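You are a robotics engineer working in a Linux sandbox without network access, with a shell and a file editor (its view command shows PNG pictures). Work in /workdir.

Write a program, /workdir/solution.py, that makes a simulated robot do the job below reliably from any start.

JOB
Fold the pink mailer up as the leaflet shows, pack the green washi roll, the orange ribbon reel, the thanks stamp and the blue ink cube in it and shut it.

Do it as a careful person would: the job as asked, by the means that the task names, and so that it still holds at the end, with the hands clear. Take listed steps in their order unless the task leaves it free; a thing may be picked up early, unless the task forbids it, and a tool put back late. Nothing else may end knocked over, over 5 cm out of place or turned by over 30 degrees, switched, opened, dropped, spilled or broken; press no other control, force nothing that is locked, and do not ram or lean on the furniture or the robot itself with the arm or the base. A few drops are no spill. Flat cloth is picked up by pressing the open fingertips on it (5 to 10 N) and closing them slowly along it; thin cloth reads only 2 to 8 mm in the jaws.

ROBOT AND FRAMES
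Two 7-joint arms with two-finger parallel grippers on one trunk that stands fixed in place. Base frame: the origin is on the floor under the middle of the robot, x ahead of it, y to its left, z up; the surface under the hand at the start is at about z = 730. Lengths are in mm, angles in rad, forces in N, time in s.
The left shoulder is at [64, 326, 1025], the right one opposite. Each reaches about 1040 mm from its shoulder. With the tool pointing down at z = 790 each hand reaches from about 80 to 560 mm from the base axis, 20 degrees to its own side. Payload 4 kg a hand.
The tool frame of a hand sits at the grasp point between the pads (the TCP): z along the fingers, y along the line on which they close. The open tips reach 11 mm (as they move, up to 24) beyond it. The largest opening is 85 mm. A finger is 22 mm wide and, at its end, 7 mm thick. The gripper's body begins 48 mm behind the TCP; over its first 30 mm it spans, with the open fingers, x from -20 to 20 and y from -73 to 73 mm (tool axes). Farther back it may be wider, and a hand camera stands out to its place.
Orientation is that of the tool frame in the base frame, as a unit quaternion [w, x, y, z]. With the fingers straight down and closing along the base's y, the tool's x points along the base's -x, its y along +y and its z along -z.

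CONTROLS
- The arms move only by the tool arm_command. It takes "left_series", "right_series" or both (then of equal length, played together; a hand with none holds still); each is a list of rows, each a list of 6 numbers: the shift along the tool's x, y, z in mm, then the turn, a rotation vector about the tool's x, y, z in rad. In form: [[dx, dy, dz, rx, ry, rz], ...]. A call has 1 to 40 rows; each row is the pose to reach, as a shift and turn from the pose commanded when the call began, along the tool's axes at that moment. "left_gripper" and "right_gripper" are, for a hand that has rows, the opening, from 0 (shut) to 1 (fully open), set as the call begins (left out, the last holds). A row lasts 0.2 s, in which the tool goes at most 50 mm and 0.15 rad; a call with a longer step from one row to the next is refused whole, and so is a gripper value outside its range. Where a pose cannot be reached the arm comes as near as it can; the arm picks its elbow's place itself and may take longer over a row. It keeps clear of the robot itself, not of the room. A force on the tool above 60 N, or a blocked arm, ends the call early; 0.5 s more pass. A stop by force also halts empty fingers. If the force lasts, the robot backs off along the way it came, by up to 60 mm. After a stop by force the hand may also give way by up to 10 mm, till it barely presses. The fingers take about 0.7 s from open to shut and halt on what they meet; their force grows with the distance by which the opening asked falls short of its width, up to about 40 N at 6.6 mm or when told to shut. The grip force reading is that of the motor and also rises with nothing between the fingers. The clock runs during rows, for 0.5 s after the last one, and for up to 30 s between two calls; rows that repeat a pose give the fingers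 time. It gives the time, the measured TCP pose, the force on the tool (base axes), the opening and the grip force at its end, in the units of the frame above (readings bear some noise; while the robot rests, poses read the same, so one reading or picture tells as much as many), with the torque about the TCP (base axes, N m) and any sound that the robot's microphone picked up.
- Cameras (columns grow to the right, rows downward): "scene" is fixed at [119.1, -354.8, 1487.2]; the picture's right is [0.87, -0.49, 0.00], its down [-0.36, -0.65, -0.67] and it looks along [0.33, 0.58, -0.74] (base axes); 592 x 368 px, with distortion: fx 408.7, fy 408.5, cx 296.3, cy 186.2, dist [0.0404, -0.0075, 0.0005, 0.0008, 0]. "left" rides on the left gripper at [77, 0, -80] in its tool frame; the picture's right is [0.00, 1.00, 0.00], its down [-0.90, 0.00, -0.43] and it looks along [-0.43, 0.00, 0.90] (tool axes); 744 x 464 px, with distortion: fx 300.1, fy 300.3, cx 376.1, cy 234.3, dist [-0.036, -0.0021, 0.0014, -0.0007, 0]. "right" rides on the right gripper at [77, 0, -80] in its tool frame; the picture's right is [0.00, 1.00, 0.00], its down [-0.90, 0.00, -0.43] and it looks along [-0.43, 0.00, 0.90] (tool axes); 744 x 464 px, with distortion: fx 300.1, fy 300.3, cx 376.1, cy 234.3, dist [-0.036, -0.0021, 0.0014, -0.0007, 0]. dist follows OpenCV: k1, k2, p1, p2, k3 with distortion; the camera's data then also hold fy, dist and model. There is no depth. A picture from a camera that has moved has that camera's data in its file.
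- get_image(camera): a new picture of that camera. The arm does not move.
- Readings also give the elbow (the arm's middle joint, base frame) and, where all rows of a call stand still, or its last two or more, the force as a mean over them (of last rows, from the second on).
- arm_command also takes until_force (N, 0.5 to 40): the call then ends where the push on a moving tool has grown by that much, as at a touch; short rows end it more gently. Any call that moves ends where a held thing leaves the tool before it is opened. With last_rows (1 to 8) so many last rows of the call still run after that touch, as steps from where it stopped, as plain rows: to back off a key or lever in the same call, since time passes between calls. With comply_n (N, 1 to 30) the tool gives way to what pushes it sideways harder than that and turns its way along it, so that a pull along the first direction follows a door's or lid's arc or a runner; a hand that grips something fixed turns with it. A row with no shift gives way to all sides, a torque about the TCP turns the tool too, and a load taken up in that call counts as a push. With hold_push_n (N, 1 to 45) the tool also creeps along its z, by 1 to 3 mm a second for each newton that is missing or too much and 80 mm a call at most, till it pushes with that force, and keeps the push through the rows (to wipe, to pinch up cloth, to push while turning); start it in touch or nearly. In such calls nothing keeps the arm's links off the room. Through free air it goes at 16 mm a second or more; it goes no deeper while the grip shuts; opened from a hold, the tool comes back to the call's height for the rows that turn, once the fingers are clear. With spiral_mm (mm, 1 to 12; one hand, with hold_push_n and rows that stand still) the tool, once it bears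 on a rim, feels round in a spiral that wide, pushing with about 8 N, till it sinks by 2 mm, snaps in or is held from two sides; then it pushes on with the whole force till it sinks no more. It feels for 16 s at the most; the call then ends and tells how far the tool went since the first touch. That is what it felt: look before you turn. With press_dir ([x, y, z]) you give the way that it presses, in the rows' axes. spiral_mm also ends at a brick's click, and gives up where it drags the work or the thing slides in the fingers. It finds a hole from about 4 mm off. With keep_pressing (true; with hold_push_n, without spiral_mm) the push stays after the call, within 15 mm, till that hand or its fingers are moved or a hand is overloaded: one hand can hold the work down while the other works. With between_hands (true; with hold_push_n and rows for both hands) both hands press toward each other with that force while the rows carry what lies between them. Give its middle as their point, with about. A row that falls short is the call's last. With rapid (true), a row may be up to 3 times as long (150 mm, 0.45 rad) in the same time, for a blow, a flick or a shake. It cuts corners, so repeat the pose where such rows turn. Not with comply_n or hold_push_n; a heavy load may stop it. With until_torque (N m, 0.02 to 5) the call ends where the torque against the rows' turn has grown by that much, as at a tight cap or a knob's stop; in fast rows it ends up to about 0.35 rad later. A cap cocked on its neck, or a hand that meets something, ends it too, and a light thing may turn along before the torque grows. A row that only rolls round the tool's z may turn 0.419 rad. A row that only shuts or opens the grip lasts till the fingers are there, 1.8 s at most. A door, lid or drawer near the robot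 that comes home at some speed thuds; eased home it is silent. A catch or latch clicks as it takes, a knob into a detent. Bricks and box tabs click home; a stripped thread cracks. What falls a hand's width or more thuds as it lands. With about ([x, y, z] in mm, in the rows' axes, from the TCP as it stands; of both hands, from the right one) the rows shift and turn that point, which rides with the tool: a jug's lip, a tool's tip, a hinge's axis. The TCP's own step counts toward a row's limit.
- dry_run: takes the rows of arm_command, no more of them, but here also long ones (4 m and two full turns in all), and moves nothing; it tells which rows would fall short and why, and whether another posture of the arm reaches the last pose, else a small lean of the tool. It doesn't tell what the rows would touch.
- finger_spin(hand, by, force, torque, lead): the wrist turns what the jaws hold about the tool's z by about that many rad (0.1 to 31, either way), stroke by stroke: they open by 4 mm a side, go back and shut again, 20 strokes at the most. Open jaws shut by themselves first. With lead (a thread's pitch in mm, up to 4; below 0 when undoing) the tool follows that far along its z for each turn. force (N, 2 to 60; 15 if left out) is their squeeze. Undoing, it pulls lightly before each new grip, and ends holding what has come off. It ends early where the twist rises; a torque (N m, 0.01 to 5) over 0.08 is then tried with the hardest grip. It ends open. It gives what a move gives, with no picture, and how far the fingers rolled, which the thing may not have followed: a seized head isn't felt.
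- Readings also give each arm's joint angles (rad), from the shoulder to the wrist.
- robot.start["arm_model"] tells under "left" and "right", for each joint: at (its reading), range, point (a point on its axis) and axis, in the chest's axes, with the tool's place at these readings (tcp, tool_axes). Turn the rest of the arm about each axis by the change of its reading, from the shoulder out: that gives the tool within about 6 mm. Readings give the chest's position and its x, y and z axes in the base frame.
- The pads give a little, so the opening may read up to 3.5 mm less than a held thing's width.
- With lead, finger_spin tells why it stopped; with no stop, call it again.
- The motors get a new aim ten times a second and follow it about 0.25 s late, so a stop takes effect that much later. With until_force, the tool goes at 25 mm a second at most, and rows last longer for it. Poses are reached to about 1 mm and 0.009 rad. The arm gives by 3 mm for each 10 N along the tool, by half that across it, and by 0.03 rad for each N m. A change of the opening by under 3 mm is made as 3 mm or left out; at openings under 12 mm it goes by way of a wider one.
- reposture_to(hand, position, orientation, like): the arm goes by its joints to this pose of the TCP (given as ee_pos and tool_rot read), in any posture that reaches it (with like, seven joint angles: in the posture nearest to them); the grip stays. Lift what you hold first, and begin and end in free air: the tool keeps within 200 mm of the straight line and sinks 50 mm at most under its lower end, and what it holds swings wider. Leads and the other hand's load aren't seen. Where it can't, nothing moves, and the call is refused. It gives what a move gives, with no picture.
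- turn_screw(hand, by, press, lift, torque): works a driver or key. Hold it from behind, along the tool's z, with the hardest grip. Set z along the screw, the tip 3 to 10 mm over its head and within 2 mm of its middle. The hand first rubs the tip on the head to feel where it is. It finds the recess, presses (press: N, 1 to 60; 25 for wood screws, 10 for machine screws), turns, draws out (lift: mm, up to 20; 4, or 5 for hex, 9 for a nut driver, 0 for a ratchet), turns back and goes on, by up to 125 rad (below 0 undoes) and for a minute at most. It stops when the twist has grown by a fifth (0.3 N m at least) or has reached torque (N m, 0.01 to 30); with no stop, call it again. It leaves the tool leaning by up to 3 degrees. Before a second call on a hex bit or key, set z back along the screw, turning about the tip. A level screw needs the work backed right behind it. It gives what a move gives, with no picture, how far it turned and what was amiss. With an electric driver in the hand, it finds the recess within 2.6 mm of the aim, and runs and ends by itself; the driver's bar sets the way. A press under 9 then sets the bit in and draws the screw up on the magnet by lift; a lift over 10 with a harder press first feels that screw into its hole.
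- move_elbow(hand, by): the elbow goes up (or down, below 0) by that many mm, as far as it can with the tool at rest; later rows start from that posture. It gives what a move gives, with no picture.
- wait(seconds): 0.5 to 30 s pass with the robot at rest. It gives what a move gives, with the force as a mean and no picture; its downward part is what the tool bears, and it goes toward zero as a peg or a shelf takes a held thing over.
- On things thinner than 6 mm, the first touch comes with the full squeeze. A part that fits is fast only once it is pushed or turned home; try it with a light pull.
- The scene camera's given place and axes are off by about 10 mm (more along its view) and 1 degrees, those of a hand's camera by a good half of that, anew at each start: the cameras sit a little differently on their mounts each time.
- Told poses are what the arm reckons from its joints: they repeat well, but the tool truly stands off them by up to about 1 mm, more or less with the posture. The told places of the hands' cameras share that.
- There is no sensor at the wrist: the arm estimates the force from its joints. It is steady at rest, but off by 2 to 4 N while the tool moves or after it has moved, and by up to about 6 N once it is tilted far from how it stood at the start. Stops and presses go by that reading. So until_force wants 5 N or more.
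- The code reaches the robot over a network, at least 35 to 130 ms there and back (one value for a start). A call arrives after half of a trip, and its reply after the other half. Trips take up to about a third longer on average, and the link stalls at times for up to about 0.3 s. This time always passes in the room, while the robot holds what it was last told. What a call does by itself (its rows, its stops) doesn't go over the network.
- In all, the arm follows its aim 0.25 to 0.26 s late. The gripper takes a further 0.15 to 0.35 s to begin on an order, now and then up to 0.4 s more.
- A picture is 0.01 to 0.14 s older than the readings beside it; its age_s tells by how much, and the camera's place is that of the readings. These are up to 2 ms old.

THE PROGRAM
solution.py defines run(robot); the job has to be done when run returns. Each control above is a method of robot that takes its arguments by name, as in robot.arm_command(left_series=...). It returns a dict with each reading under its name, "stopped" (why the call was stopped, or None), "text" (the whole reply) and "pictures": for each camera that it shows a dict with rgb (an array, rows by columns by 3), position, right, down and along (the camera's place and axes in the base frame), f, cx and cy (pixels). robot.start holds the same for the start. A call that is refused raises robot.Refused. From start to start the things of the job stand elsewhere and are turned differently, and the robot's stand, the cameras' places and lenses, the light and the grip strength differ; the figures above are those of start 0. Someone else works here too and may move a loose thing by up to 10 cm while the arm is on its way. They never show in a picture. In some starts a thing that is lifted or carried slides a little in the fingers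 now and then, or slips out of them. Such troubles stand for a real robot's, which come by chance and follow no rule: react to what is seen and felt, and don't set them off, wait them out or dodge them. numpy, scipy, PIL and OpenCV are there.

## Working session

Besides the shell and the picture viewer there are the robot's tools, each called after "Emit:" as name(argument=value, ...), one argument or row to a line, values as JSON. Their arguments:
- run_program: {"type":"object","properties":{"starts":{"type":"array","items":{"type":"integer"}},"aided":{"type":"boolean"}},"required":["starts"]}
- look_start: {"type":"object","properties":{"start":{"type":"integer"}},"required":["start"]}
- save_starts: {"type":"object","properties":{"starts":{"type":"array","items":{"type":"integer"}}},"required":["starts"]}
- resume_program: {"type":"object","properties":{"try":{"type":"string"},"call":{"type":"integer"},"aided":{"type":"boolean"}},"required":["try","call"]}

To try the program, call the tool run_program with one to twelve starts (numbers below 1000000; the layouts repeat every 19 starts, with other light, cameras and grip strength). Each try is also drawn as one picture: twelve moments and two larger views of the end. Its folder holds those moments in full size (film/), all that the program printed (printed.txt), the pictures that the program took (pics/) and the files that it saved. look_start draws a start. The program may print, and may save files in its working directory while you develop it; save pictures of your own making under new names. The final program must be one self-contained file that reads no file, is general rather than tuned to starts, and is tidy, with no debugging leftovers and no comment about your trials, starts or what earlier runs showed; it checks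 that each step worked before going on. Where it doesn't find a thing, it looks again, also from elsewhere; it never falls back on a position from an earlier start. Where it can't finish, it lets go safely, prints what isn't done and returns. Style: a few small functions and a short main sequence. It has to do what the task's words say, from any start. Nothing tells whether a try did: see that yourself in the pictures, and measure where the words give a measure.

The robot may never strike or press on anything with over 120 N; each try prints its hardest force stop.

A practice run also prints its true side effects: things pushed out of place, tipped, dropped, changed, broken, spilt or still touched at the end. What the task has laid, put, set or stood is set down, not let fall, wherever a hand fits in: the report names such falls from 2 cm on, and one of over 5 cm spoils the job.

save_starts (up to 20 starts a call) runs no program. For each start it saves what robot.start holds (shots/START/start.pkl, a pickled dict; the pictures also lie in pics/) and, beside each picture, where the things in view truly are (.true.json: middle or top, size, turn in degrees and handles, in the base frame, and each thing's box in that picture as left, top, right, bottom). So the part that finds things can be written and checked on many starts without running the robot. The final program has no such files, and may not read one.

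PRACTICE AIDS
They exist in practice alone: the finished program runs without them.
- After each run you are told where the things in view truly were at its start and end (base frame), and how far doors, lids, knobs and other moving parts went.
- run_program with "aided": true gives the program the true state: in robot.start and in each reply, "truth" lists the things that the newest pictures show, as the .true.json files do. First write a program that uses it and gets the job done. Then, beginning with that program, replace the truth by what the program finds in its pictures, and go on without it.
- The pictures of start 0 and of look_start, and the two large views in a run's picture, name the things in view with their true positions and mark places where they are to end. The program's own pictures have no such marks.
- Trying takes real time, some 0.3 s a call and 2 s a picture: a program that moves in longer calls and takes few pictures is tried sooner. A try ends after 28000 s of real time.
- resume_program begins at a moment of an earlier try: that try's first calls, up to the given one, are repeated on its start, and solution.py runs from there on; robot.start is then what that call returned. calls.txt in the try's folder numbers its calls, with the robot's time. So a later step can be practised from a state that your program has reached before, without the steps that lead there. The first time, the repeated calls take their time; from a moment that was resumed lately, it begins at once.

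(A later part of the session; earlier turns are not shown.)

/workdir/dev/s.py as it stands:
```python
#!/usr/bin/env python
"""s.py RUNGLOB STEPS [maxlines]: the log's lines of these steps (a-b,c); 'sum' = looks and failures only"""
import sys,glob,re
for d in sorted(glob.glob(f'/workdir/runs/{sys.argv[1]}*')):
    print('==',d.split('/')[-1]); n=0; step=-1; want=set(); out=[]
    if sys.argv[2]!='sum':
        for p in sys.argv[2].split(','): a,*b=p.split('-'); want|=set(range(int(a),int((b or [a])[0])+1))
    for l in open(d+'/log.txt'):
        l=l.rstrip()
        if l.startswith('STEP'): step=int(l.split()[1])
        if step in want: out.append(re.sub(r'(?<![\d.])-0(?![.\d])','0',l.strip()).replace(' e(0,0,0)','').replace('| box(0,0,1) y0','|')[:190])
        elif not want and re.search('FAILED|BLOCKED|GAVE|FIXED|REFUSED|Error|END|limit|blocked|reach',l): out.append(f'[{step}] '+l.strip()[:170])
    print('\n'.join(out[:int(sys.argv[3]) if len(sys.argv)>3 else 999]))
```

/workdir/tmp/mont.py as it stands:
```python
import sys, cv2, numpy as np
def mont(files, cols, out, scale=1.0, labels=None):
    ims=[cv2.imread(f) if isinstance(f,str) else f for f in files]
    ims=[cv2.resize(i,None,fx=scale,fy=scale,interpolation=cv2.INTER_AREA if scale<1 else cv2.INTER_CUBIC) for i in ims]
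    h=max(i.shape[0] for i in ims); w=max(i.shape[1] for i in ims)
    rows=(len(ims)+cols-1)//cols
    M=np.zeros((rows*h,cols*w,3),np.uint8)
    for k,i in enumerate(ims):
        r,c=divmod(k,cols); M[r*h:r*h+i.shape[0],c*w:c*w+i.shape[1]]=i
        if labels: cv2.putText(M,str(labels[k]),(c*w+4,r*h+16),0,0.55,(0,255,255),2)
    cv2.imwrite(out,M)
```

```bash
cd /workdir && cat src/e_fold.py src/z_dev.py
```

```text
# ---------------------------------------------------------------- folding the tray of the box

def front_holding_pose(box):
    return np.r_[box((36, -10, 10), 0)[:3], 30, 10, 28]


def survey(job):
    """Finds the flat blank, and how the cameras sit on the hands, from pictures all round it."""
    job.left.unfold(np.array([450, 330, 980, 45, 0, 0.0]), [0, .4, 0, 1.5, 0, 1.3, 1.0])
    job.right.unfold(np.array([420, -150, 980, 120, 0, 0.0]), [0, .4, 0, 1.5, 0, 1.3, 1.5])
    job.moved_to(Frame(430, (200, 80, 300, 150)[job.attempt]))
    views, place = [], {'x': 30, 'y': 30, 'yaw': 10}
    for tour in (lambda: (job.lookout(1, 250), job.lookout(-1, 250)),
                 lambda: (np.r_[job.box((110, 80, 170), 0)[:3], 10, 0, 15], job.lookout(-1, 130)),
                 lambda: (raised(front_holding_pose(job.box), 130), job.box((-142, -30, 120), 90, (8, -15)))):
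        for hand, pose in zip(job.hands.values(), tour()):
            hand.go(pose, jaws=0)
        views += [hand.view() for hand in job.hands.values()]
        search(job.state, views[-2:], place)
        if not (250 < job.state['x'] < 620 and -50 < job.state['y'] < 420):
            return False
    mounts = dict(zip(mount('left') + mount('right'), [5, 5, 5, .6, .6, .6] * 2))
    for _ in range(2):
        agreeing = refine(job.state, views, {**place, **mounts}, {**job.state, **dict.fromkeys(mounts, 0)})
    return min(agreeing) >= 25


def lift_edge(hand, box, crease, out, width, now, heading, aside, push, arcs):
    """Presses the fingertips against a flat panel's edge and carries it up by friction, as long as they keep to it.

    out leads from the crease to that edge. Each arc is its first and last angle and that of the push.
    """
    def tips(a, far=0, high=0):
        point = crease + (width * cos(a) + far) * out + (width * sin(a) + high + 11 * sin(aside)) * Z
        return box.touch(point, -out, heading, -8 * out[:2] - (0, aside))

    now = max(now - 5, 0)
    hand.go(raised(tips(now, 9), 110), jaws=0)
    hand.go(*[tips(now, *way) for way in ((9, 30), (9, 15), (9, 3), (9, -1.5), (5, -1.5), (0, -1.5), (-4, -1.5), (-8, -1.5), (-8, -4))])
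    hand.go(still=5, hold_push_n=push, press_dir=box.turn @ -out)
    start = tips(now, 0, -4)
    for first, last, slant in arcs:
        if last > now and np.linalg.norm(hand.pose()[:3] - start[:3]) < 12 + first / 4:
            arc = [tips(a) for a in range(first, last + 1, 3) if a >= now]
            hand.aim, start = start, arc[-1]
            hand.go(*arc, hold_push_n=push, press_dir=box.turn @ (-out * cos(slant) - Z * sin(slant)))


def hold_for_front(job):
    """Holds the base down and makes sure that the blank still lies where it was seen."""
    pose = front_holding_pose(job.box)
    if not job.left.holds_down(pose):
        job.left.hold_down(pose, 28, back=0)
        job.look()
        if not job.left.holds_down(front_holding_pose(job.box)):
            raise Blocked('the blank has moved')


def lift_front(job):
    hold_for_front(job)
    box, hand = job.box, job.right
    lift_edge(hand, box, np.array([-64, -30, 0]), -X, 62.5, job.state['front'], 90, 15, 17, [(0, 57, 20)])
    hand.go(shifted(hand.aim, box.turn @ (-8, 0, 12)), shifted(hand.aim, box.turn @ (-70, 0, 30)), step=20)
    job.look({'front': 25})
    return job.state['front'] > 15


def crease_front(job):
    hold_for_front(job)
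    box, now = job.box, job.state['front']

    def tips(u, z):
        return box.touch((u, -45, max(z, 6)), X, 90, (-5, -20))

    job.right.go(tips(-82 - 62.5 * cos(now), 80), tips(-80 - 62.5 * cos(now), 62.5 * sin(now) - 20),
                 *[tips(-66 - 62.5 * cos(a), 62.5 * sin(a) - 20) for a in np.arange(now, 91, 7)],
                 *[tips(-63 - 42 * cos(a), 42 * sin(a)) for a in range(100, 131, 10)], jaws=0)
    job.right.go(tips(-60, 45), tips(-100, 45), tips(-120, 110))
    job.look({'front': 67})
    return job.state['front'] > 50


def front_grip(box, z=20.5, u=-64):
    return box((u, -45, z), 90, (0, -30))


def lift_back(job):
    """Draws the blank to the working place, holds the back wall down and swings the base up like a book's cover."""
    box, u, left, right = job.box, -64 - 35 * cos(job.state['front']), job.left, job.right
    place, final = Frame(max(box.origin[0] - 65, 350), 305), Frame(410, 305)
    left.rise()
    left.go(place((118, -10, 190), 0, (25, 25)))
    right.go(front_grip(box, 95, u), front_grip(box, 20, u), jaws=60)
    right.pinch(1.5, 6)
    right.go(front_grip(Frame(*place.origin[:2], box.yaw)), front_grip(place), step=20, turn=4)
    job.moved_to(place)
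    right.pinch(1.5, 6)
    left.hold_down(place((116, -10, 10), 0, (20, 25)), 28)

    def swung(a):
        return shifted(place.tilted(front_grip(place), -64, 0, a * .22), [128 - 128 * cos(a), 0, 128 * sin(a)])

    right.go(*[swung(a) for a in (*range(10, 91, 10), 80, 68, 56, 44)])
    left.go(shifted(left.aim, 25 * Z), place((140, 120, 110), 0, (15, 30)), place((120, 200, 200), 30, (10, 30)))
    right.go(*[swung(a) for a in (33, 22, 11, 0)], front_grip(final))
    right.go(jaws=60, still=2)
    right.rise()
    job.moved_to(final)
    job.look({'back': 35, 'front': 64}, slack=8)
    return job.state['back'] > 15


def crease_back(job):
    """Swings the lid over by its far edge, which bends the back wall well past upright."""
    box, now = job.box, job.state['back']

    def tips(a, behind=0, above=0):
        lean, far = (np.interp(a, [30, 90], [-8, 0]), 15), np.interp(a, [90, 150], [222, 150])
        u, z = (244 * cos(a) + 2, 244 * sin(a) - 25) if a <= 90 else (far * cos(a) + 2 * sin(a), far * sin(a) - 2 * cos(a))
        return box.touch((64 + u + behind, -20, z + above), -X, 180, lean)

    job.right.hold_down(box((0, -200, 12), 90, (0, -28), width=60), jaws=60)
    job.left.go(box((120, 170, 290), 150, (0, 20)), tips(now, -70, 90), tips(now, 24, 55), tips(now, 24), jaws=0)
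    job.left.go(*[tips(a) for a in (*np.arange(now, 91, 9), 99, 108, 117, 126, 135, 144)])
    job.left.go(*[tips(a) for a in (135, 126, 114, 102, 90, 80, 70)], tips(70, 15, 80), box((120, 170, 290), 180, (0, 20)), job.lookout(1))
    job.look({'back': 62, 'lid': 8})
    return job.state['back'] > 50


def hold_base(job, side):
    """Has the hand of this side hold the base down, and the other one stand by."""
    pose = job.box((5, 14 * side, 10), 180, (-10, 22 * side))
    if not job.hands[side].holds_down(pose):
        job.stand_by(-side)
        job.hands[side].hold_down(pose)
        job.look()


def fold_ear(job, side, end):
    """Sweeps an ear in from behind. end is -1 for the front wall and 1 for the back wall."""
    hold_base(job, -side)
    box, hand, name = job.box, job.hands[side], f"{HAND[side]}_{'back' if end > 0 else 'front'}_ear"

    def tips(a):
        along, push = np.array([-end * sin(a), side * cos(a), 0]), np.array([-end * cos(a), -side * sin(a), 0])
        lean = (np.interp(a, [20, 80, 140], [0, -10, -16]) * (end > 0), side * np.interp(a, [20, 130], [46 if end > 0 else 25, 20]))
        return box.touch(np.array([end * 64, side * 95, 28]) + 44 * along - 1.5 * push, push, 180, lean)

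    behind = shifted(tips(0), box.turn @ (end * 45, 0, 0))
    hand.go(shifted(behind, box.turn @ (0, side * (70 if end > 0 else 20), 60)), behind, *[tips(a) for a in range(-15, 151, 15)], jaws=0)
    hand.go(tips(120), tips(90), tips(60), box((end * 10, side * 190, 100), 180, (0, side * 30)), job.lookout(side))
    job.look({name: 72})
    return job.state[name] > 45


def lift_inner(job, side):
    hold_base(job, -side)
    box, hand, name = job.box, job.hands[side], HAND[side] + '_inner'
    lift_edge(hand, box, np.array([0, side * 165, 0]), side * Y, 65, job.state[name], 180, 0, 12, [(0, 45, 20), (48, 84, 65), (87, 120, 100)])
    hand.go(shifted(hand.aim, 25 * Z), box((0, side * 235, 85), 180), job.lookout(side))
    job.look({name: 72})
    return 50 < job.state[name] < 100


def lift_outer(job, side):
    """Pinches the raised inner wall and lifts the outer wall by it."""
    hold_base(job, -side)
    box, hand, name, now = job.box, job.hands[side], HAND[side], job.state[HAND[side] + '_inner']

    def grip(outer, inner, far=38):
        v, z = 98 + 70 * cos(outer) + far * cos(outer + inner), 1.5 + 70 * sin(outer) + far * sin(outer + inner)
        return box((0, side * v, z), 180, (0, side * (90 - outer - inner)))

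    hand.go(grip(0, now, 100), grip(0, now), jaws=43)
    hand.pinch(1.5, 6)
    hand.go(*[grip(a, np.interp(a, [0, 30], [now, 55])) for a in range(5, 51, 5)], *[grip(a, 60) for a in (42, 34, 24)])
    hand.go(jaws=43, still=2)
    hand.go(grip(24, 60, 90), job.lookout(side))
    job.look({name + '_outer': 22, name + '_inner': 59})
    return job.state[name + '_outer'] > 12


def astride(box, side, v, z, lean, width, u=0, pitch=0):
    """The pose of jaws across a side wall whose outer fingertip is at v, z."""
    return box((u, side * (v - width / 2 * cos(lean)), z + width / 2 * sin(lean)), 180, (0, side * lean), width, pitch)


def behind_outer(angle, far=52):
    """v and z of a point on the outer face of the outer wall."""
    return 98 + far * cos(angle) + 2 * sin(angle), far * sin(angle) - 2 * cos(angle)


def crease_outer(job, side):
    """Gets a finger under the outer wall and pushes it upright."""
    box, hand, name = job.box, job.hands[side], HAND[side] + '_outer'

    def under(a):
        return astride(box, side, *behind_outer(a, np.interp(a, [20, 50], [59, 52])), np.interp(a, [20, 50], [58, 50]), 85)

    if job.state[name] < 35:
        hand.go(*[astride(box, side, v, z, lean, 85) for v, z, lean in ((235, 100, 35), (225, 45, 50), (190, 15, 58))], jaws=85)
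        hand.go(under(15), step=15)
        hand.go(*[under(a) for a in (20, *range(26, 99, 8), 80, 60, 48)])
    hand.go(astride(box, side, *behind_outer(48, 130), 50, 85))
    hand.go(astride(box, side, *behind_outer(48, 115), 50, 44), jaws=44, still=2)
    job.state[name] = 45


def catch_wall(job, side):
    """Takes both plies of the side wall between the open jaws."""
    job.hands[side].go(*[astride(job.box, side, *behind_outer(a, far), 50, 44, 20, 10)
                         for a, far in ((36, 110), (34, 75), (42, 58), (55, 54), (75, 54))], step=15)


def wall_grip(box, side, z):
    """Jaws across the doubled wall, leaning so that the gripper's body bears on its ridge."""
    return astride(box, side, 100, z, 0, 10, 22, 37)


def is_locked(job, side):
    """Whether a side wall's tabs have clicked home. Each wall has two, and the right one comes first."""
    name, heard = HAND[side], job.clicks > side + 1
    if heard:
        job.state.update({name + '_outer': 90, name + '_top': 86, name + '_inner': 94, name + '_front_ear': 90, name + '_back_ear': 90,
                          'front': 90, 'back': 89})
    return heard


def snap_wall(job, side):
    """Rolls the inner wall over, squeezes it to the outer wall and presses its tabs into their slots."""
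    box, hand, name = job.box, job.hands[side], HAND[side]
    rolled = [astride(box, side, 100, z, lean, 44, 22, pitch) for z, lean, pitch in ((42, 35, 18), (36, 25, 24), (32, 15, 30), (28, 0, 37))]
    if hand.go(astride(box, side, *behind_outer(90), 50, 44, 20, 12), *rolled, step=12, turn=5, until_force=30):
        raise Blocked('the inner wall has not rolled over')
    for jaws in (32, 22, 14):
        hand.go(astride(box, side, 100, 27, 0, jaws, 22, 37), jaws=jaws, still=1)
    hand.pinch(7, 14, wall_grip(box, side, 27))
    outward = box.turn @ (side * Y)
    hand.go(wall_grip(box, side, 24), jaws=9, still=2)
    hand.go(shifted(wall_grip(box, side, 10), 2 * outward), step=5)
    hand.bear(36, outward)
    for jaws, force in ((0, 46), (13, 42), (0, 50), (9, 46), (0, 50), (13, 50)):
        if not is_locked(job, side):
            hand.go(jaws=jaws, still=2)
            hand.go(still=1)
            hand.bear(force, outward)
    hand.go(wall_grip(box, side, 19), step=8)
    hand.go(jaws=22 if is_locked(job, side) else 70, still=2)
    hand.go(*[astride(box, side, 99.5, z, 0, 10, u, pitch) for z, u, pitch in ((30, 8, 25), (85, -5, 10))], job.lookout(side))
    if not is_locked(job, side):
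        job.state.update({name + '_outer': 48, name + '_top': 15, name + '_inner': 80})


def lock_right(job):
    """Locks the right wall while the left hand squeezes the left ears together, which sets the front and back upright."""
    def on_ears(v, z, width):
        return job.box((0, v, z), -90, (-2, 6), width)

    if not is_locked(job, -1):
        hold_base(job, 1)
        crease_outer(job, -1)
        job.left.rise(125)
        job.left.go(job.box((-70, 110, 135), 110), job.box((-70, 110, 135), -50), on_ears(112, 130, 85))
        job.left.go(on_ears(112, 80, 85), jaws=85, still=2)
        job.left.go(on_ears(110, 62, 85), step=6)
        catch_wall(job, -1)
        for v, z, jaws in ((106, 58, 72), (101, 54, 58), (97, 49, 44), (93, 43, 32)):
            job.left.go(on_ears(v, z, jaws), jaws=jaws, still=2)
        snap_wall(job, -1)
    job.stand_by(1)
    job.look({'left_front_ear': 80, 'left_back_ear': 76} if is_locked(job, -1) else {'front': 72, 'back': 70, 'right_outer': 48})
    return is_locked(job, -1)


def side_grip(box, side, z=36):
    return box((-15 - .36 * z, side * 95, z), 180, (-20, 0))


def grip_side(job, side):
    """Holds the box by a finished side wall."""
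    box, hand = job.box, job.hands[side]
    if np.linalg.norm(hand.pose()[:3] - side_grip(box, side)[:3]) > 15:
        hand.go(box((-50, side * 190, 130), 180, (-12, side * 15)), side_grip(box, side, 95), side_grip(box, side), jaws=34)
        hand.pinch(7, 14)


def leave_side(job, side):
    hand = job.hands[side]
    if hand.aim[2] < TABLE + 60:
        hand.go(jaws=30)
        hand.go(side_grip(job.box, side, 95), job.box((-50, side * 190, 140), 180, (-12, side * 20)), job.lookout(side))


def draw_box(job, place):
    grip_side(job, -1)
    job.right.go(side_grip(place, -1), step=30)
    job.moved_to(place)
    job.stand_by(1)
    job.look()


def lock_left(job):
    if not is_locked(job, 1):
        draw_box(job, Frame(492, 290))
        crease_outer(job, 1)
        catch_wall(job, 1)
        snap_wall(job, 1)
    return is_locked(job, 1)



# ================================================================ DEV OVERLAY (not part of the final program)
import pickle, traceback, time as _time
np.set_printoptions(precision=1, suppress=True, linewidth=200)
_log = open('log.txt', 'w')
def LOG(*a): _log.write(' '.join(str(x) for x in a) + '\n'); _log.flush()
TN = {'front wall': 'front', 'back wall': 'back', 'lid': 'lid', 'tuck flap': 'tuck'}
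for _s in HANDS:
    TN.update({f'{_s} front ear': f'{_s}_front_ear', f'{_s} back ear': f'{_s}_back_ear', f'{_s} outer wall': f'{_s}_outer', f'{_s} wall top': f'{_s}_top', f'{_s} inner wall': f'{_s}_inner', f'{_s} lid wing': f'{_s}_wing'})
def SHORT(k):
    p = k.split('_')
    return {'front': 'F', 'back': 'B'}.get(k, k) if len(p) == 1 else p[0][0].upper() + (p[1][0].upper() + 'e' if len(p) == 3 else p[1][0])
class Spy:
    def __init__(s, robot): s.r = robot; s.Refused = robot.Refused; s.start = robot.start; s.n = RESUME['call'] if RESUME else 0; s.T = {}; s.things = {}; s.prev = {}; s.fresh = set(); s.take(robot.start); s.pics = []
    def take(s, r):
        s.fresh = set()
        for t in r.get('truth', []):
            n = t['name'].replace('pink mailer ', '')
            if n == 'pink mailer': s.T.update(x=t['centre'][0], y=t['centre'][1], yaw=(t['yaw'] + 90 + 180) % 360 - 180, z=t['centre'][2], tilt=t['tilt'])
            elif n in TN: s.T[TN[n]] = t['now']; s.fresh.add(TN[n])
            else: s.things[n] = t
    def __getattr__(s, name):
        def call(**kw):
            s.n += 1
            try: r = getattr(s.r, name)(**kw)
            except s.Refused as e: LOG('REFUSED', name, e); raise
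            s.take(r); return r
        return call
_f = lambda v: ','.join(f'{x:.0f}' for x in v)
def changes(job):
    s = job.robot; out = ''
    if 'x' in s.T: out += f"| box({_f(job.box.local(np.array([s.T['x'], s.T['y'], s.T['z']])))}) y{s.T['yaw'] - job.state['yaw']:.0f}" + (f" t{s.T['tilt']}" if s.T['tilt'] else '') + ' '
    for k in TN.values():
        if k in s.T and abs(s.T[k] - s.prev.get(k, 0)) > 1.5: out += f'{SHORT(k)}={s.T[k]:.0f} '; s.prev[k] = s.T[k]
    for th in THINGS:
        t = s.things.get(th.name)
        if t and np.linalg.norm(np.subtract(t['centre'], s.prev.get(th.name, t['centre']))) > 2: out += f"{th.name.split()[-1]}({_f(job.box.local(np.array(t['centre'], float)))};{t['yaw']:.0f},t{t['tilt']}) "; s.prev[th.name] = t['centre']
        if t: s.prev.setdefault(th.name, t['centre'])
    return out
_send = Hand.send
def send(self, rows, options):
    job = self.job; want = rows[-1]
    try: return _send(self, rows, options)
    finally:
        r = job.reading; B = job.box; q = self.pose()
        extra = [l for l in r['text'].split('\n') if not l.startswith(('left_', 'right_', 'chest', 'clock', 'stops so far')) and 'joints allow' not in l]
        LOG(f"  {job.robot.n} t{r['clock']:.0f} {self.name[0]}({_f(B.local(q[:3]))};{q[3]:.0f}) e({_f((q[:3] - want[:3]) @ B.turn)}) F({_f(self.read('ft_force') @ B.turn)})"
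            + (f" w{self.read('gripper_width'):.0f}" if self.read('gripper_width') > 1.5 else ''), changes(job), *[('!! ' + x.replace('the commanded pose is now the measured one', 'cmd=meas')) for x in extra])
Hand.send = send
_view = Hand.view
def view(self):
    v = _view(self); s = self.job.robot
    v.rec = dict(hand=self.name, picture={**v.picture, 'rgb': cv2.imencode('.png', v.picture['rgb'])[1]}, call=s.n, fresh=set(s.fresh),
                 reading={k: x for k, x in self.job.reading.items() if k.startswith(('left_', 'right_'))})
    s.pics.append(v.rec); return v
Hand.view = view
def keep(job, kind, **d):
    s = job.robot; pickle.dump(dict(kind=kind, tag=job.tag, views=s.pics, after=dict(job.state), truth=dict(s.T), things=dict(s.things), **d), open(f'look_{s.n:03d}.pkl', 'wb')); s.pics = []
def judge(job, named, got):
    s = job.robot; st = job.state; T = s.T
    out = f"LOOK {s.n} n={got} at({st['x']:.1f},{st['y']:.1f},{st['yaw']:.1f}) " + ' '.join(f'{SHORT(k)}={st[k]:.0f}' for k in named)
    if 'x' in T:
        out += f" err({st['x'] - T['x']:.1f},{st['y'] - T['y']:.1f},{st['yaw'] - T['yaw']:.1f}) " + ' '.join(f'{SHORT(k)}{st[k] - T[k]:+.0f}' for k in TN.values() if k in T and any(k in p['fresh'] for p in job.recs) and abs(st[k] - T[k]) > (4 if k in named else 8))
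        if FIX:
            if np.hypot(st['x'] - T['x'], st['y'] - T['y']) > 3.5 or abs(st['yaw'] - T['yaw']) > 2: st.update({k: float(T[k]) for k in ('x', 'y', 'yaw')}); out += ' FIXED-POSE'
            for k in TN.values():
                if k in T and abs(st[k] - T[k]) > (8 if k in named else 15) and any(k in p['fresh'] for p in job.recs): st[k] = float(T[k]); out += ' FIXED-' + SHORT(k)
    LOG(out)
_refine = refine; AGREE = [0]
def refine(*a): AGREE[0] = _refine(*a); return AGREE[0]
_look = Job.look
def look(self, expected=(), slack=4):
    before = dict(self.state)
    try: _look(self, expected, slack)
    finally: self.recs = self.robot.pics; keep(self, 'look', before=before, expected=dict(expected), slack=slack); judge(self, dict(expected), AGREE[0])
Job.look = look
_find = find_thing
def find_thing(thing, v, state, middle, reach):
    p = _find(thing, v, state, middle, reach); t = JOB.robot.things.get(thing.name)
    keep(JOB, 'thing', name=thing.name, middle=middle, reach=reach, found=p)
    LOG(f'FIND {JOB.robot.n}', thing.name, p, ('err ' + _f([p[0] - t['centre'][0], p[1] - t['centre'][1], ((p[2] - t['yaw'] + 45) % 90 - 45) * (thing.repeat > 0)])) if t and p is not None else '')
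    return p
def run(robot):
    global JOB
    job = JOB = Job(Spy(robot)); first = 0; t0 = _time.time()
    if RESUME:
        first = RESUME['step']; job.state = RESUME['state']; job.robot.T = {**RESUME['truth'], **job.robot.T}; job.reading = {**RESUME['reading'], **{k: v for k, v in robot.start.items() if k != 'text'}, 'text': ''}
        for h, a, u in zip(job.hands.values(), RESUME['aims'], RESUME['unsure']): h.aim, h.unsure = np.array(a), u
    marks = open('marks.txt', 'w')
    for number, (what, step, *details) in enumerate(STEPS):
        if number < first or number in SKIP: continue
        if number > LAST: break
        job.tag = what
        marks.write(repr(dict(step=number, what=what, call=job.robot.n, state={k: float(v) for k, v in job.state.items()}, truth=job.robot.T, aims=[h.aim.tolist() for h in job.hands.values()], unsure=[bool(h.unsure) for h in job.hands.values()],
                              reading={k: np.array(v).tolist() for k, v in job.reading.items() if k.startswith(('left_', 'right_', 'clock'))})) + '\n'); marks.flush()
        tries = [0]
        def wrapped(job, *d):
            tries[0] += 1
            if tries[0] > TRIES: raise SystemExit
            LOG(f"STEP {number} {what} try {tries[0]} t={job.reading['clock']:.0f} real={_time.time() - t0:.0f}")
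            try: ok = step(job, *d)
            except Blocked as e: LOG('BLOCKED', e); raise
            if step is survey: job.recs = job.robot.pics; keep(job, 'survey'); LOG('mounts', np.array([job.state[k] for k in mount('left') + mount('right')])); judge(job, {}, ok)
            if not ok: LOG('FAILED', what)
            return ok
        try: ok = job.manage(wrapped, *details)
        except SystemExit: ok = False
        except Exception: LOG(traceback.format_exc()); print('CRASH', what); return
        if tries[0] > 1: print(f'{number} {what}: {tries[0]} tries')
        if not ok: LOG('GAVE UP', what); print('GAVE UP', what); return
    LOG(f"END t={job.reading['clock']:.0f} real={_time.time() - t0:.0f}"); print('END')
```

```bash
cd /workdir && dev/s.py 052_start1/ 0-2 70 2>/dev/null | head -5; python dev/s.py '052_start1' 0-2 75 | head -80
```

```text
== calls.txt
== 052_start1
STEP 0 find the blank try 1 t=0 real=0
3 t15 l(-30,170,250;183) F(0,-2,-1) | box(32,62,1) y2
4 t18 r(-30,-171,250;177) e(0,-1,0) F(-1,1,-1) | box(32,62,1) y2
7 t24 l(110,81,170;10) e(0,1,0) F(0,-3,-1) | box(0,-2,1) y1
8 t26 r(-32,-169,129;177) e(0,1,-1) F(-1,1,0) | box(0,-2,1) y1
11 t28 l(36,-11,129;30) e(0,-1,-1) F(1,-1,-2) | box(4,0,1) y1
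12 t31 r(-142,-30,120;91) F(0,0,1) | box(4,0,1) y1
mounts [-6.  -3.4  3.1  0.2  0.4  0.  -1.2 -0.2  0.4 -1.1  0.2 -0.2]
LOOK 14 n=True at(462.3,261.8,1.8)  err(0.3,-0.2,-0.2)
STEP 1 lift the front wall try 1 t=31 real=59
15 t35 l(36,-10,130;30) F(0,-2,-1) |
16 t37 l(35,-10,10;30) e(-1,0,0) F(1,-1,-2) |
17 t38 l(36,-10,6;30) e(0,0,-4) F(-7,1,28) |
LOOK 19 n=[75, 68] at(461.8,260.7,1.8)  err(-0.2,-1.3,-0.2)
20 t40 r(-143,-29,111;92) e(0,1,1) F(1,1,0) | box(0,1,1) y0
21 t43 r(-132,-29,2;92) e(-6,1,4) F(-9,-2,9) | box(0,1,1) y0
22 t45 r(-128,-28,3;92) e(-3,2,4) F(-15,-2,10) | box(3,1,1) y0
23 t49 r(-30,-30,34;92) e(75,0,-22) F(-1,1,1) | box(13,2,1) y1
24 t51 r(-100,-31,65;92) e(-1,0,1) F(0,1,0) | box(13,2,1) y1
LOOK 26 n=[68, 39] at(473.9,261.3,3.2) F=16 err(-1.1,-1.7,0.2) F+15
STEP 2 fold the front wall try 1 t=51 real=116
27 t57 r(-42,-44,33;93) e(0,1,1) F(0,1,-1) | box(1,2,1) y0 F=3
28 t59 r(-126,-45,111;93) e(1,0,1) F(0,1,0) | box(1,2,1) y0
LOOK 30 n=[69, 88] at(474.3,260.9,3.2) F=3 err(-0.7,-2.1,0.2)
FAILED fold the front wall
STEP 2 fold the front wall try 2 t=59 real=139
31 t64 r(-120,-46,29;94) e(-77,-1,-3) F(1,-1,0) | box(3,2,1) y1 F=5  !! stopped in row 13 (left hand): the force on the tool passed its limit at 60 N (the readings are from after the stop); 
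BLOCKED stopped in row 13 (left hand): the force on the tool passed its limit at 60 N (the readings are from after the stop); the commanded pose is now the measured one
32 t65 l(41,15,50;30) e(0,0,-1) F(1,-2,-3) | box(3,2,1) y1
33 t66 r(-126,-62,76;94) e(-3,1,0) F(0,2,0) | box(3,2,1) y1
34 t67 r(-126,-62,110;94) F(-1,0,0) | box(3,2,1) y1
35 t70 r(-39,-167,231;178) e(0,1,1) F(-1,1,-1) | box(3,2,1) y1
36 t72 l(41,15,110;30) F(1,-1,-2) | box(3,2,1) y1
37 t76 l(-20,172,231;182) e(0,0,1) F(0,-3,-1) | box(3,2,1) y1
38 t77 r(-39,-167,231;178) e(0,1,1) F(0,1,-1) | box(3,2,1) y1
39 t78 r(-39,-167,231;178) e(0,1,1) F(0,1,-1) | box(3,2,1) y1
LOOK 41 n=[265, 260] at(476.3,262.9,3.8)  err(-0.7,-0.1,-0.2)
STEP 2 fold the front wall try 3 t=78 real=176
42 t84 l(36,-10,129;30) e(0,0,-1) F(-1,0,-1) | box(1,0,1) y0
43 t85 l(36,-10,9;30) e(0,0,-1) F(0,-1,0) | box(1,0,1) y0
44 t87 l(36,-9,6;30) e(0,1,-4) F(-8,2,28) | box(1,0,1) y0
LOOK 46 n=[70, 207] at(476.6,261.8,3.9)  err(-0.4,-1.2,-0.1)
47 t95 r(-44,-45,33;94) e(-1,0,1) F(0,0,0) | box(5,1,1) y1
48 t97 r(-126,-45,110;94) F(-1,1,0) | box(5,1,1) y1
LOOK 50 n=[69, 86] at(482.1,261.3,4.8) F=4 err(0.1,-1.7,-0.2)
FAILED fold the front wall
GAVE UP fold the front wall
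== 052_start10
STEP 0 find the blank try 1 t=0 real=0
3 t26 l(-30,170,250;182) F(1,0,0) | box(6,-42,1) y-19
4 t29 r(-30,-170,250;178) F(0,-1,2) | box(6,-42,1) y-19
7 t35 l(110,80,170;10) F(0,1,0) | box(-5,-4,1) y-1
8 t37 r(24,-171,130;177) F(1,-1,2) | box(-5,-4,1) y-1
11 t39 l(36,-11,130;30) e(0,-1,0) F(1,2,-1) | box(-4,-5,1) y-1
12 t42 r(-142,-30,120;71) F(1,-1,2) | box(-4,-5,1) y-1
mounts [ 2.4  3.4 -2.1 -0.1  0.6 -0.3 -3.4 -2.9 -4.4  0.4  0.   0.5]
LOOK 14 n=True at(436.6,158.0,-19.0)  err(0.6,-0.0,-0.0)
STEP 1 lift the front wall try 1 t=42 real=83
15 t48 l(36,-10,130;30) F(2,0,-3) | box(-1,0,1) y0
16 t49 l(36,-10,10;30) F(1,1,0) | box(-1,0,1) y0
17 t51 l(36,-10,7;30) e(0,0,-3) F(-8,3,29) | box(-1,0,1) y0
LOOK 19 n=[73, 69] at(436.2,157.5,-19.0)  err(0.2,-0.5,0.0)
20 t53 r(-142,-31,110;71) e(0,-1,0) F(1,0,0) | box(1,1,1) y0
21 t56 r(-132,-30,3;71) e(-7,0,4) F(-7,-2,9) | box(1,1,1) y0
22 t57 r(-128,-30,3;72) e(-3,0,4) F(-15,-1,8) | box(4,1,1) y0
23 t62 r(-88,-33,56;71) e(16,-3,1) F(-10,-9,13) | box(10,0,1) y2 F=60
24 t64 r(-149,-30,81;71) e(5,-2,-1) F(0,0,2) | box(10,0,1) y2 F=26
LOOK 26 n=[63, 44] at(445.2,154.2,-17.3) F=27 err(-0.8,0.2,-0.3)
STEP 2 fold the front wall try 1 t=64 real=140
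27 t70 r(-46,-45,33;73) e(-4,0,1) F(-3,-1,3) | box(1,0,1) y0 F=129
28 t72 r(-126,-45,110;73) e(1,0,0) F(0,-1,3) | box(1,0,1) y0 F=64
LOOK 30 n=[63, 92] at(445.5,153.1,-17.1) F=64 err(-0.5,-0.9,-0.1)
```

```bash
cd /workdir && python dev/s.py '052_start10' 20-23 75
```

```text
== 052_start10
STEP 20 fold the left wing try 1 t=509 real=1188
257 t512 r(-27,-94,36;180) e(0,1,0) F(-1,-1,2) w35 | box(0,1,1) y0
258 t513 r(-27,-94,36;180) e(0,1,0) F(0,-1,2) w10 | box(1,2,2) y0 Ri=97 cube(33,32,12;90,t0)
259 t518 l(111,130,97;90) e(0,-1,0) F(1,1,-2) w44 | box(0,2,2) y0
260 t520 l(46,96,96;90) e(0,1,0) F(1,4,-4) w45 | box(-1,2,3) y1 t1 Lw=85 cube(32,31,14;91,t1) roll(-29,49,15;-177,t1)
261 t521 l(47,78,96;90) e(-1,2,0) F(0,4,-3) w45 | box(0,1,3) y0 t1 lid=5 Lw=114 roll(-27,49,14;-177,t1)
262 t522 l(50,57,97;90) e(-1,0,0) F(1,3,-2) w41 | box(1,2,2) y0 lid=1 Lt=87 Lw=137 cube(34,31,12;90,t0) roll(-26,50,12;-178,t0)
263 t523 l(52,57,98;90) e(-1,0,0) F(-2,1,-1) w31 | box(1,3,2) y0 Lw=142
264 t524 l(58,59,98;90) e(0,1,0) F(-1,1,-2) w20 | box(1,2,2) y0 Lw=154  !! stopped in row 3 (left hand): the held thing left the tool; cmd=meas
265 t525 l(58,59,97;90) e(0,1,0) F(-1,2,-2) w20 | box(1,1,2) y0
266 t526 l(63,58,99;90) e(0,0,1) F(0,2,-4) w10 | box(1,1,2) y0 Lw=169
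267 t528 l(64,58,99;90) e(-1,0,1) F(-1,3,-3) w8 | box(1,1,2) y0 Lw=172
268 t529 l(60,57,99;90) e(0,0,1) F(1,1,-2) w20 | box(1,1,2) y0 Lw=156
269 t530 l(47,55,97;90) e(-1,-1,1) F(0,0,-2) w44 | box(1,2,2) y0 Lw=131
270 t532 l(31,49,92;90) e(0,-1,1) F(1,0,-1) w78 | box(0,2,2) y0 lid=4 Lw=96
271 t536 l(-30,170,190;182) e(-1,0,0) F(0,-1,-2) w78 | box(0,2,2) y0 B=91
LOOK 273 n=[193, 53] at(467.5,204.0,0.2) Lw=95 err(1.5,0.0,0.2)
STEP 21 fold the tuck flap try 1 t=536 real=1273
274 t540 l(-28,95,36;180) e(-1,0,0) F(-1,-1,0) w34 | box(-1,0,2) y0
275 t541 l(-29,95,36;180) e(-1,0,0) F(-1,0,-1) w10 | box(-1,-1,2) y0 Li=94
276 t543 r(-30,-96,36;180) F(1,-1,1) w30 | box(0,-1,2) y0 Rt=82
277 t546 r(-30,-170,189;178) e(0,-1,-1) F(0,-1,2) w30 | box(-1,-1,1) y0
278 t554 r(30,-128,256;-87) e(0,1,0) F(0,1,2) w51 | box(0,-1,2) y0
279 t556 r(50,-47,214;-86) e(0,1,0) F(1,0,2) w52 | box(0,-1,1) y0
280 t558 r(49,-47,215;-86) e(0,1,0) F(0,3,2) w3 | box(0,-1,2) y0
281 t565 r(30,-48,201;-52) e(0,0,-1) F(0,2,3) w3 | box(0,-1,2) y0 tuck=55
282 t566 r(30,-48,201;-52) e(0,0,-1) F(0,2,2) w34 | box(0,-1,1) y0 tuck=50
283 t570 r(-59,-170,231;-110) e(1,0,1) F(0,0,1) w34 | box(0,-1,2) y0
LOOK 285 n=[48, 165] at(467.8,201.3,0.5) tuck=53 lid=7 err(0.8,-1.7,0.5)
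STEP 22 fold the right wing try 1 t=570 real=1388
286 t574 r(109,-131,96;-89) e(0,0,-1) F(1,0,1) w44 | box(-1,2,2) y0
287 t577 r(45,-96,96;-89) e(0,-1,0) F(1,-1,0) w44 | box(-2,2,3) y0 t1 Rw=81 stamp(25,-30,15;-180,t1) reel(-32,-19,14;-15,t1)
288 t578 r(45,-77,97;-89) e(-1,-1,0) F(3,-3,3) w44 | box(-1,3,3) y0 t1 Rw=111
289 t579 r(48,-57,97;-89) e(-1,0,0) F(-2,-3,2) w40 | box(-1,2,2) y0 Lt=85 Rw=138 stamp(27,-30,13;-179,t0) reel(-30,-19,12;-14,t0)
290 t580 r(50,-58,97;-90) e(-1,0,0) F(-3,-2,3) w30 | box(0,2,1) y1 lid=1 Rw=141
291 t582 r(56,-58,98;-90) F(0,-3,3) w19 | box(-1,3,2) y0 Rw=155
292 t583 r(61,-57,98;-89) e(0,1,0) F(0,-2,1) w10 | box(-1,2,2) y0 Rw=169
293 t584 r(62,-57,98;-89) e(-1,1,0) F(-1,-1,2) w8 | box(-1,3,2) y0 Rw=172
294 t586 r(58,-58,97;-89) e(-1,0,-1) F(-3,0,2) w21 | box(0,2,2) y1 Rw=154
295 t588 r(46,-57,96;-89) e(0,-1,0) F(1,-1,0) w45 | box(-1,2,1) y0 Rw=130
296 t589 r(29,-49,91;-90) F(0,0,0) w79 | box(-1,2,2) y0 lid=3 Rw=95
297 t591 r(-60,-169,231;-109) e(0,1,1) F(0,1,1) w79 | box(-1,2,2) y0
LOOK 299 n=[52, 177] at(467.7,200.4,0.4) Rw=101 err(0.7,-2.6,0.4) Rw+6
STEP 23 shut the lid try 1 t=591 real=1449
300 t593 l(-28,98,36;180) e(0,-1,0) F(1,0,-2) w30 | box(-1,3,1) y0
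301 t596 l(-30,170,190;182) e(-1,0,0) F(0,0,-4) w30 | box(-1,3,1) y0
302 t603 l(71,6,30;-8) e(-1,-1,0) F(1,2,0) w60 | box(-2,3,1) y0 roll(-30,51,12;-177,t0)
303 t606 r(44,11,226;-90) e(0,1,0) F(0,-1,2) w37 | box(-2,3,1) y0
304 t608 r(41,9,164;-99) e(-1,0,2) F(-2,0,8) w37 | box(-1,2,1) y1 lid=7 tuck=120
305 t612 r(-33,9,87;-79) e(-1,-1,0) F(-1,-2,4) w38 | box(0,1,1) y1 lid=69 tuck=124 stamp(29,-33,12;-178,t0) roll(-28,49,12;-177,t0) reel(-29,-22,12;-14,t0)
306 t614 r(-54,11,88;-86) e(1,1,2) F(2,1,4) w39 | box(-16,2,1) y2 lid=74 tuck=111 cube(18,34,12;91,t0) stamp(13,-31,12;-178,t0) roll(-44,52,12;-176,t0) reel(-44,-21,12;-13,t0)
307 t615 r(-57,12,75;-86) e(0,2,12) F(-3,-4,18) w39 | box(-14,4,1) y1 lid=83 tuck=105 roll(-43,54,12;-177,t0)
308 t617 r(-62,0,115;-87) e(-2,170,-115) F(-1,-2,1) w37 | box(-13,2,1) y2 lid=77 tuck=100 cube(21,34,12;92,t0) stamp(16,-31,12;-177,t0) roll(-42,52,12;-176,t0)  !! stopped in row 2 (right ha
309 t619 r(-60,-170,230;-110) F(2,-1,1) w37 | box(-13,2,1) y2
310 t626 l(-29,170,190;183) F(1,0,-2) w60 | box(-13,2,1) y2
LOOK 312 n=[185, 136] at(455.8,203.3,2.0) lid=77 err(0.8,1.3,0.0)
END t=626 real=1510
```

```bash
cd /workdir && for s in 0 2 3 5 6 8; do python dev/s.py "052_start$s" 23 75 | sed -n '1p;7,10p' | cut -c1-130; done; ls runs/052_start10 runs/052_start10/film | head -40 | tr '\n' ' '; grep -A3 '^  308 ' runs/052_start10/log.txt | cut -c150-400 | head -1
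```

```text
== 052_start0
301 t574 r(41,11,166;-101) e(-1,1,3) F(-1,3,7) w38 | box(0,0,2) y1 lid=5 tuck=117
302 t578 r(-35,9,87;-79) e(-1,-1,0) F(-1,1,5) w38 | box(1,-1,1) y1 lid=70 tuck=122 reel(-25,-24,12;-125,t0)
303 t580 r(-50,9,89;-85) e(7,-1,4) F(1,3,1) w38 | box(-11,0,1) y1 lid=72 tuck=113 cube(23,30,12;-90,t0) stamp(17,-33,12;0,t0) roll
304 t581 r(-57,11,87;-87) e(0,1,1) F(1,1,1) w38 | box(-14,1,1) y1 lid=76 tuck=102 cube(20,31,12;-91,t0) stamp(14,-32,12;0,t0) roll
== 052_start2
303 t559 r(40,10,165;-101) e(-1,0,3) F(0,0,6) w38 | box(1,2,2) y1 lid=7 tuck=118
304 t563 r(-33,10,89;-79) e(0,0,2) F(-2,1,3) w38 | box(2,1,1) y1 lid=68 tuck=123 cube(34,30,12;-90,t0) stamp(30,-31,12;0,t0) reel(
305 t566 r(-55,10,86;-87) F(1,3,2) w37 | box(-11,2,1) y2 lid=76 tuck=100 cube(22,30,12;-89,t0) stamp(17,-34,12;0,t0) roll(-39,52,1
306 t567 r(-57,10,63;-87) e(0,0,1) F(1,1,6) w38 | box(-10,2,1) y2 lid=91 tuck=89
== 052_start3
306 t565 r(45,10,166;-101) e(-1,0,3) F(-1,-1,6) w38 | box(-1,1,1) y0 lid=4 tuck=117
307 t569 r(-35,8,87;-79) e(-1,-2,1) F(-6,-5,3) w38 | box(1,0,1) y0 lid=69 tuck=120 stamp(30,-34,12;0,t0) reel(-25,-25,12;-101,t0)
308 t571 r(-56,9,86;-87) e(0,-1,0) F(-2,-2,0) w37 | box(-11,0,1) y0 lid=80 tuck=98 cube(20,28,12;-91,t0) stamp(19,-35,12;0,t0) rol
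309 t572 r(-56,9,86;-87) e(-1,0,1) F(-2,-2,0) w37 | box(-11,0,1) y0
== 052_start5
323 t596 r(39,10,164;-100) e(0,0,2) F(-3,-4,4) w38 | box(1,-1,2) y0 lid=7 tuck=119
324 t600 r(-37,10,88;-79) e(-1,0,1) F(-5,-1,3) w38 | box(2,-1,1) y1 lid=70 tuck=117 cube(34,29,12;0,t0) stamp(31,-33,12;1,t0) roll
325 t602 r(-58,11,87;-86) e(0,1,1) F(-1,0,2) w37 | box(-11,-1,1) y1 lid=77 tuck=100 cube(21,29,12;0,t0) stamp(18,-34,12;1,t0) roll
326 t604 r(-59,10,64;-87) e(0,0,2) F(-2,-2,6) w37 | box(-11,-1,1) y1 lid=91 tuck=89
== 052_start6
301 t569 r(43,11,166;-101) e(-2,1,3) F(0,0,5) w38 | box(-1,0,2) y0 lid=4 tuck=120
302 t573 r(-34,9,87;-79) e(-1,-1,0) F(0,-3,3) w39 | box(1,-1,1) y1 lid=70 cube(34,25,12;179,t0) stamp(31,-34,12;179,t0) roll(-26,4
303 t574 r(-56,11,86;-87) e(0,1,0) F(0,-1,0) w37 | box(-12,1,1) y0 lid=77 tuck=100 cube(21,27,12;178,t0) stamp(17,-33,12;179,t0) r
304 t575 r(-55,10,86;-87) F(0,0,-1) w37 | box(-12,1,1) y1
== 052_start8
322 t593 r(41,10,165;-100) e(-3,0,2) F(0,0,7) w38 | box(0,1,1) y0 lid=7 tuck=118
323 t597 r(-35,9,87;-79) e(-1,-1,0) F(-1,1,-1) w37 | box(1,-1,1) y1 lid=70 tuck=122 Li=103 cube(32,27,12;-89,t0) stamp(28,-35,12;1
324 t598 r(-53,9,87;-84) e(3,-1,1) F(2,2,0) w36 | box(-9,-1,1) y1 lid=75 tuck=101 cube(21,28,12;-89,t0) stamp(17,-35,12;1,t0) roll
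325 t600 r(-56,9,86;-86) F(1,1,0) w36 | box(-10,-1,1) y1 lid=77
runs/052_start10: calls.txt film film.png log.txt look_014.pkl look_019.pkl look_026.pkl look_030.pkl look_046.pkl look_054.pkl look_062.pkl look_066.pkl look_070.pkl look_077.pkl look_081.pkl look_085.pkl look_094.pkl look_101.pkl look_108.pkl look_117.pkl look_124.pkl look_161.pkl look_168.pkl look_192.pkl look_196.pkl look_198.pkl look_200.pkl look_210.pkl look_213.pkl look_215.pkl look_225.pkl look_228.pkl look_230.pkl look_240.pkl look_243.pkl look_245.pkl look_255.pkl look_273.pkl look_285.pkl ,12;-176,t0)  !! stopped in row 2 (right hand): the held thing left the tool; cmd=meas
```

View /workdir/runs/052_start10/film.png

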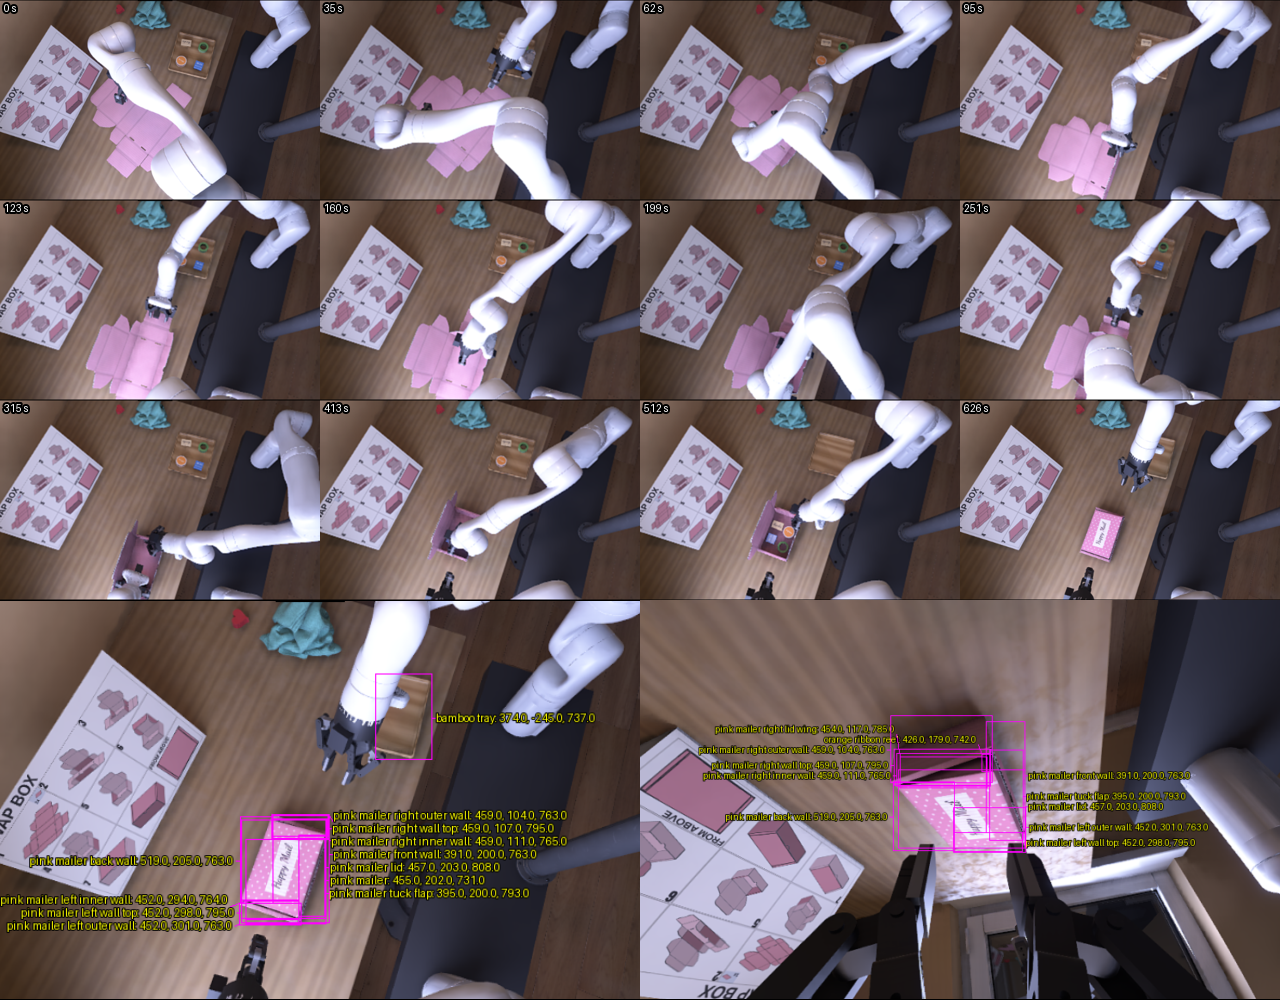

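```bash
cd /workdir && ls runs/052_start10/film runs/052_start10/pics | tail -32 | tr '\n' ' '; cat tmp/L.py; cat tmp/v1.py
```

```text
253_right.json 253_right.png 264_right.json 264_right.png 267_right.json 267_right.png 270_right.json 270_right.png 280_right.json 280_right.png 284_right.json 284_right.png 286_right.json 286_right.png 296_right.json 296_right.png 314_left.json 314_left.png 315_right.json 315_right.png 328_left.json 328_left.png 329_right.json 329_right.png 342_left.json 342_left.png 343_right.json 343_right.png 356_left.json 356_left.png 357_right.json 357_right.png import sys,pickle,time,glob,numpy as np,cv2
exec(''.join(open(f'/workdir/src/{f}.py').read() for f in ('a_geom','b_see','c_things')))
sys.path.insert(0,'/workdir/tmp')
from mont import mont
np.set_printoptions(precision=1,suppress=True,linewidth=200)
def load(f):
    d=pickle.load(open(f,'rb'))
    for r in d['views']: r['picture']['rgb']=cv2.imdecode(r['picture']['rgb'],1)
    return d
def views(d,st): return [View(r['hand'],r['picture'],r['reading'],st) for r in d['views']]
def draw(v,st):
    im=v.picture['rgb'][...,::-1].copy(); im[v.free==0]=im[v.free==0]//2+np.uint8([60,0,0])
    for n,(R,t) in placements(st).items(): cv2.polylines(im,[np.round(v.project(CORNERS[n]@R.T+t,st)*8).astype(np.int32)],True,(0,255,255),1,cv2.LINE_AA,3)
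    for n,(p,px,nr) in v.edges(st,3).items():
        for q in px: cv2.circle(im,tuple(np.round(q).astype(int).tolist()),1,(0,160,0),-1)
    return im
exec(open('/workdir/tmp/L.py').read())
ims=[]
for a in sys.argv[1:]:
    run,n,i=a.split(':'); d=load(f"runs/{run.replace('s','_start')}/look_{n}.pkl"); st={**d['after'],**{k:v for k,v in d['truth'].items() if k in d['after']}}
    v=views(d,st)[int(i)]; im=draw(v,st); cv2.putText(im,a,(5,20),0,.7,(0,255,0),2)
    ims.append(cv2.resize(im,None,fx=.55,fy=.55,interpolation=cv2.INTER_AREA)); ims.append(cv2.resize(cv2.applyColorMap(np.uint8(np.clip((v.pink-.14)/.4*255+128,0,255)),cv2.COLORMAP_JET),ims[-1].shape[1::-1]))
cv2.imwrite('tmp/v1.png',np.vstack([np.hstack(ims[i:i+4]) for i in range(0,len(ims),4)]))
```

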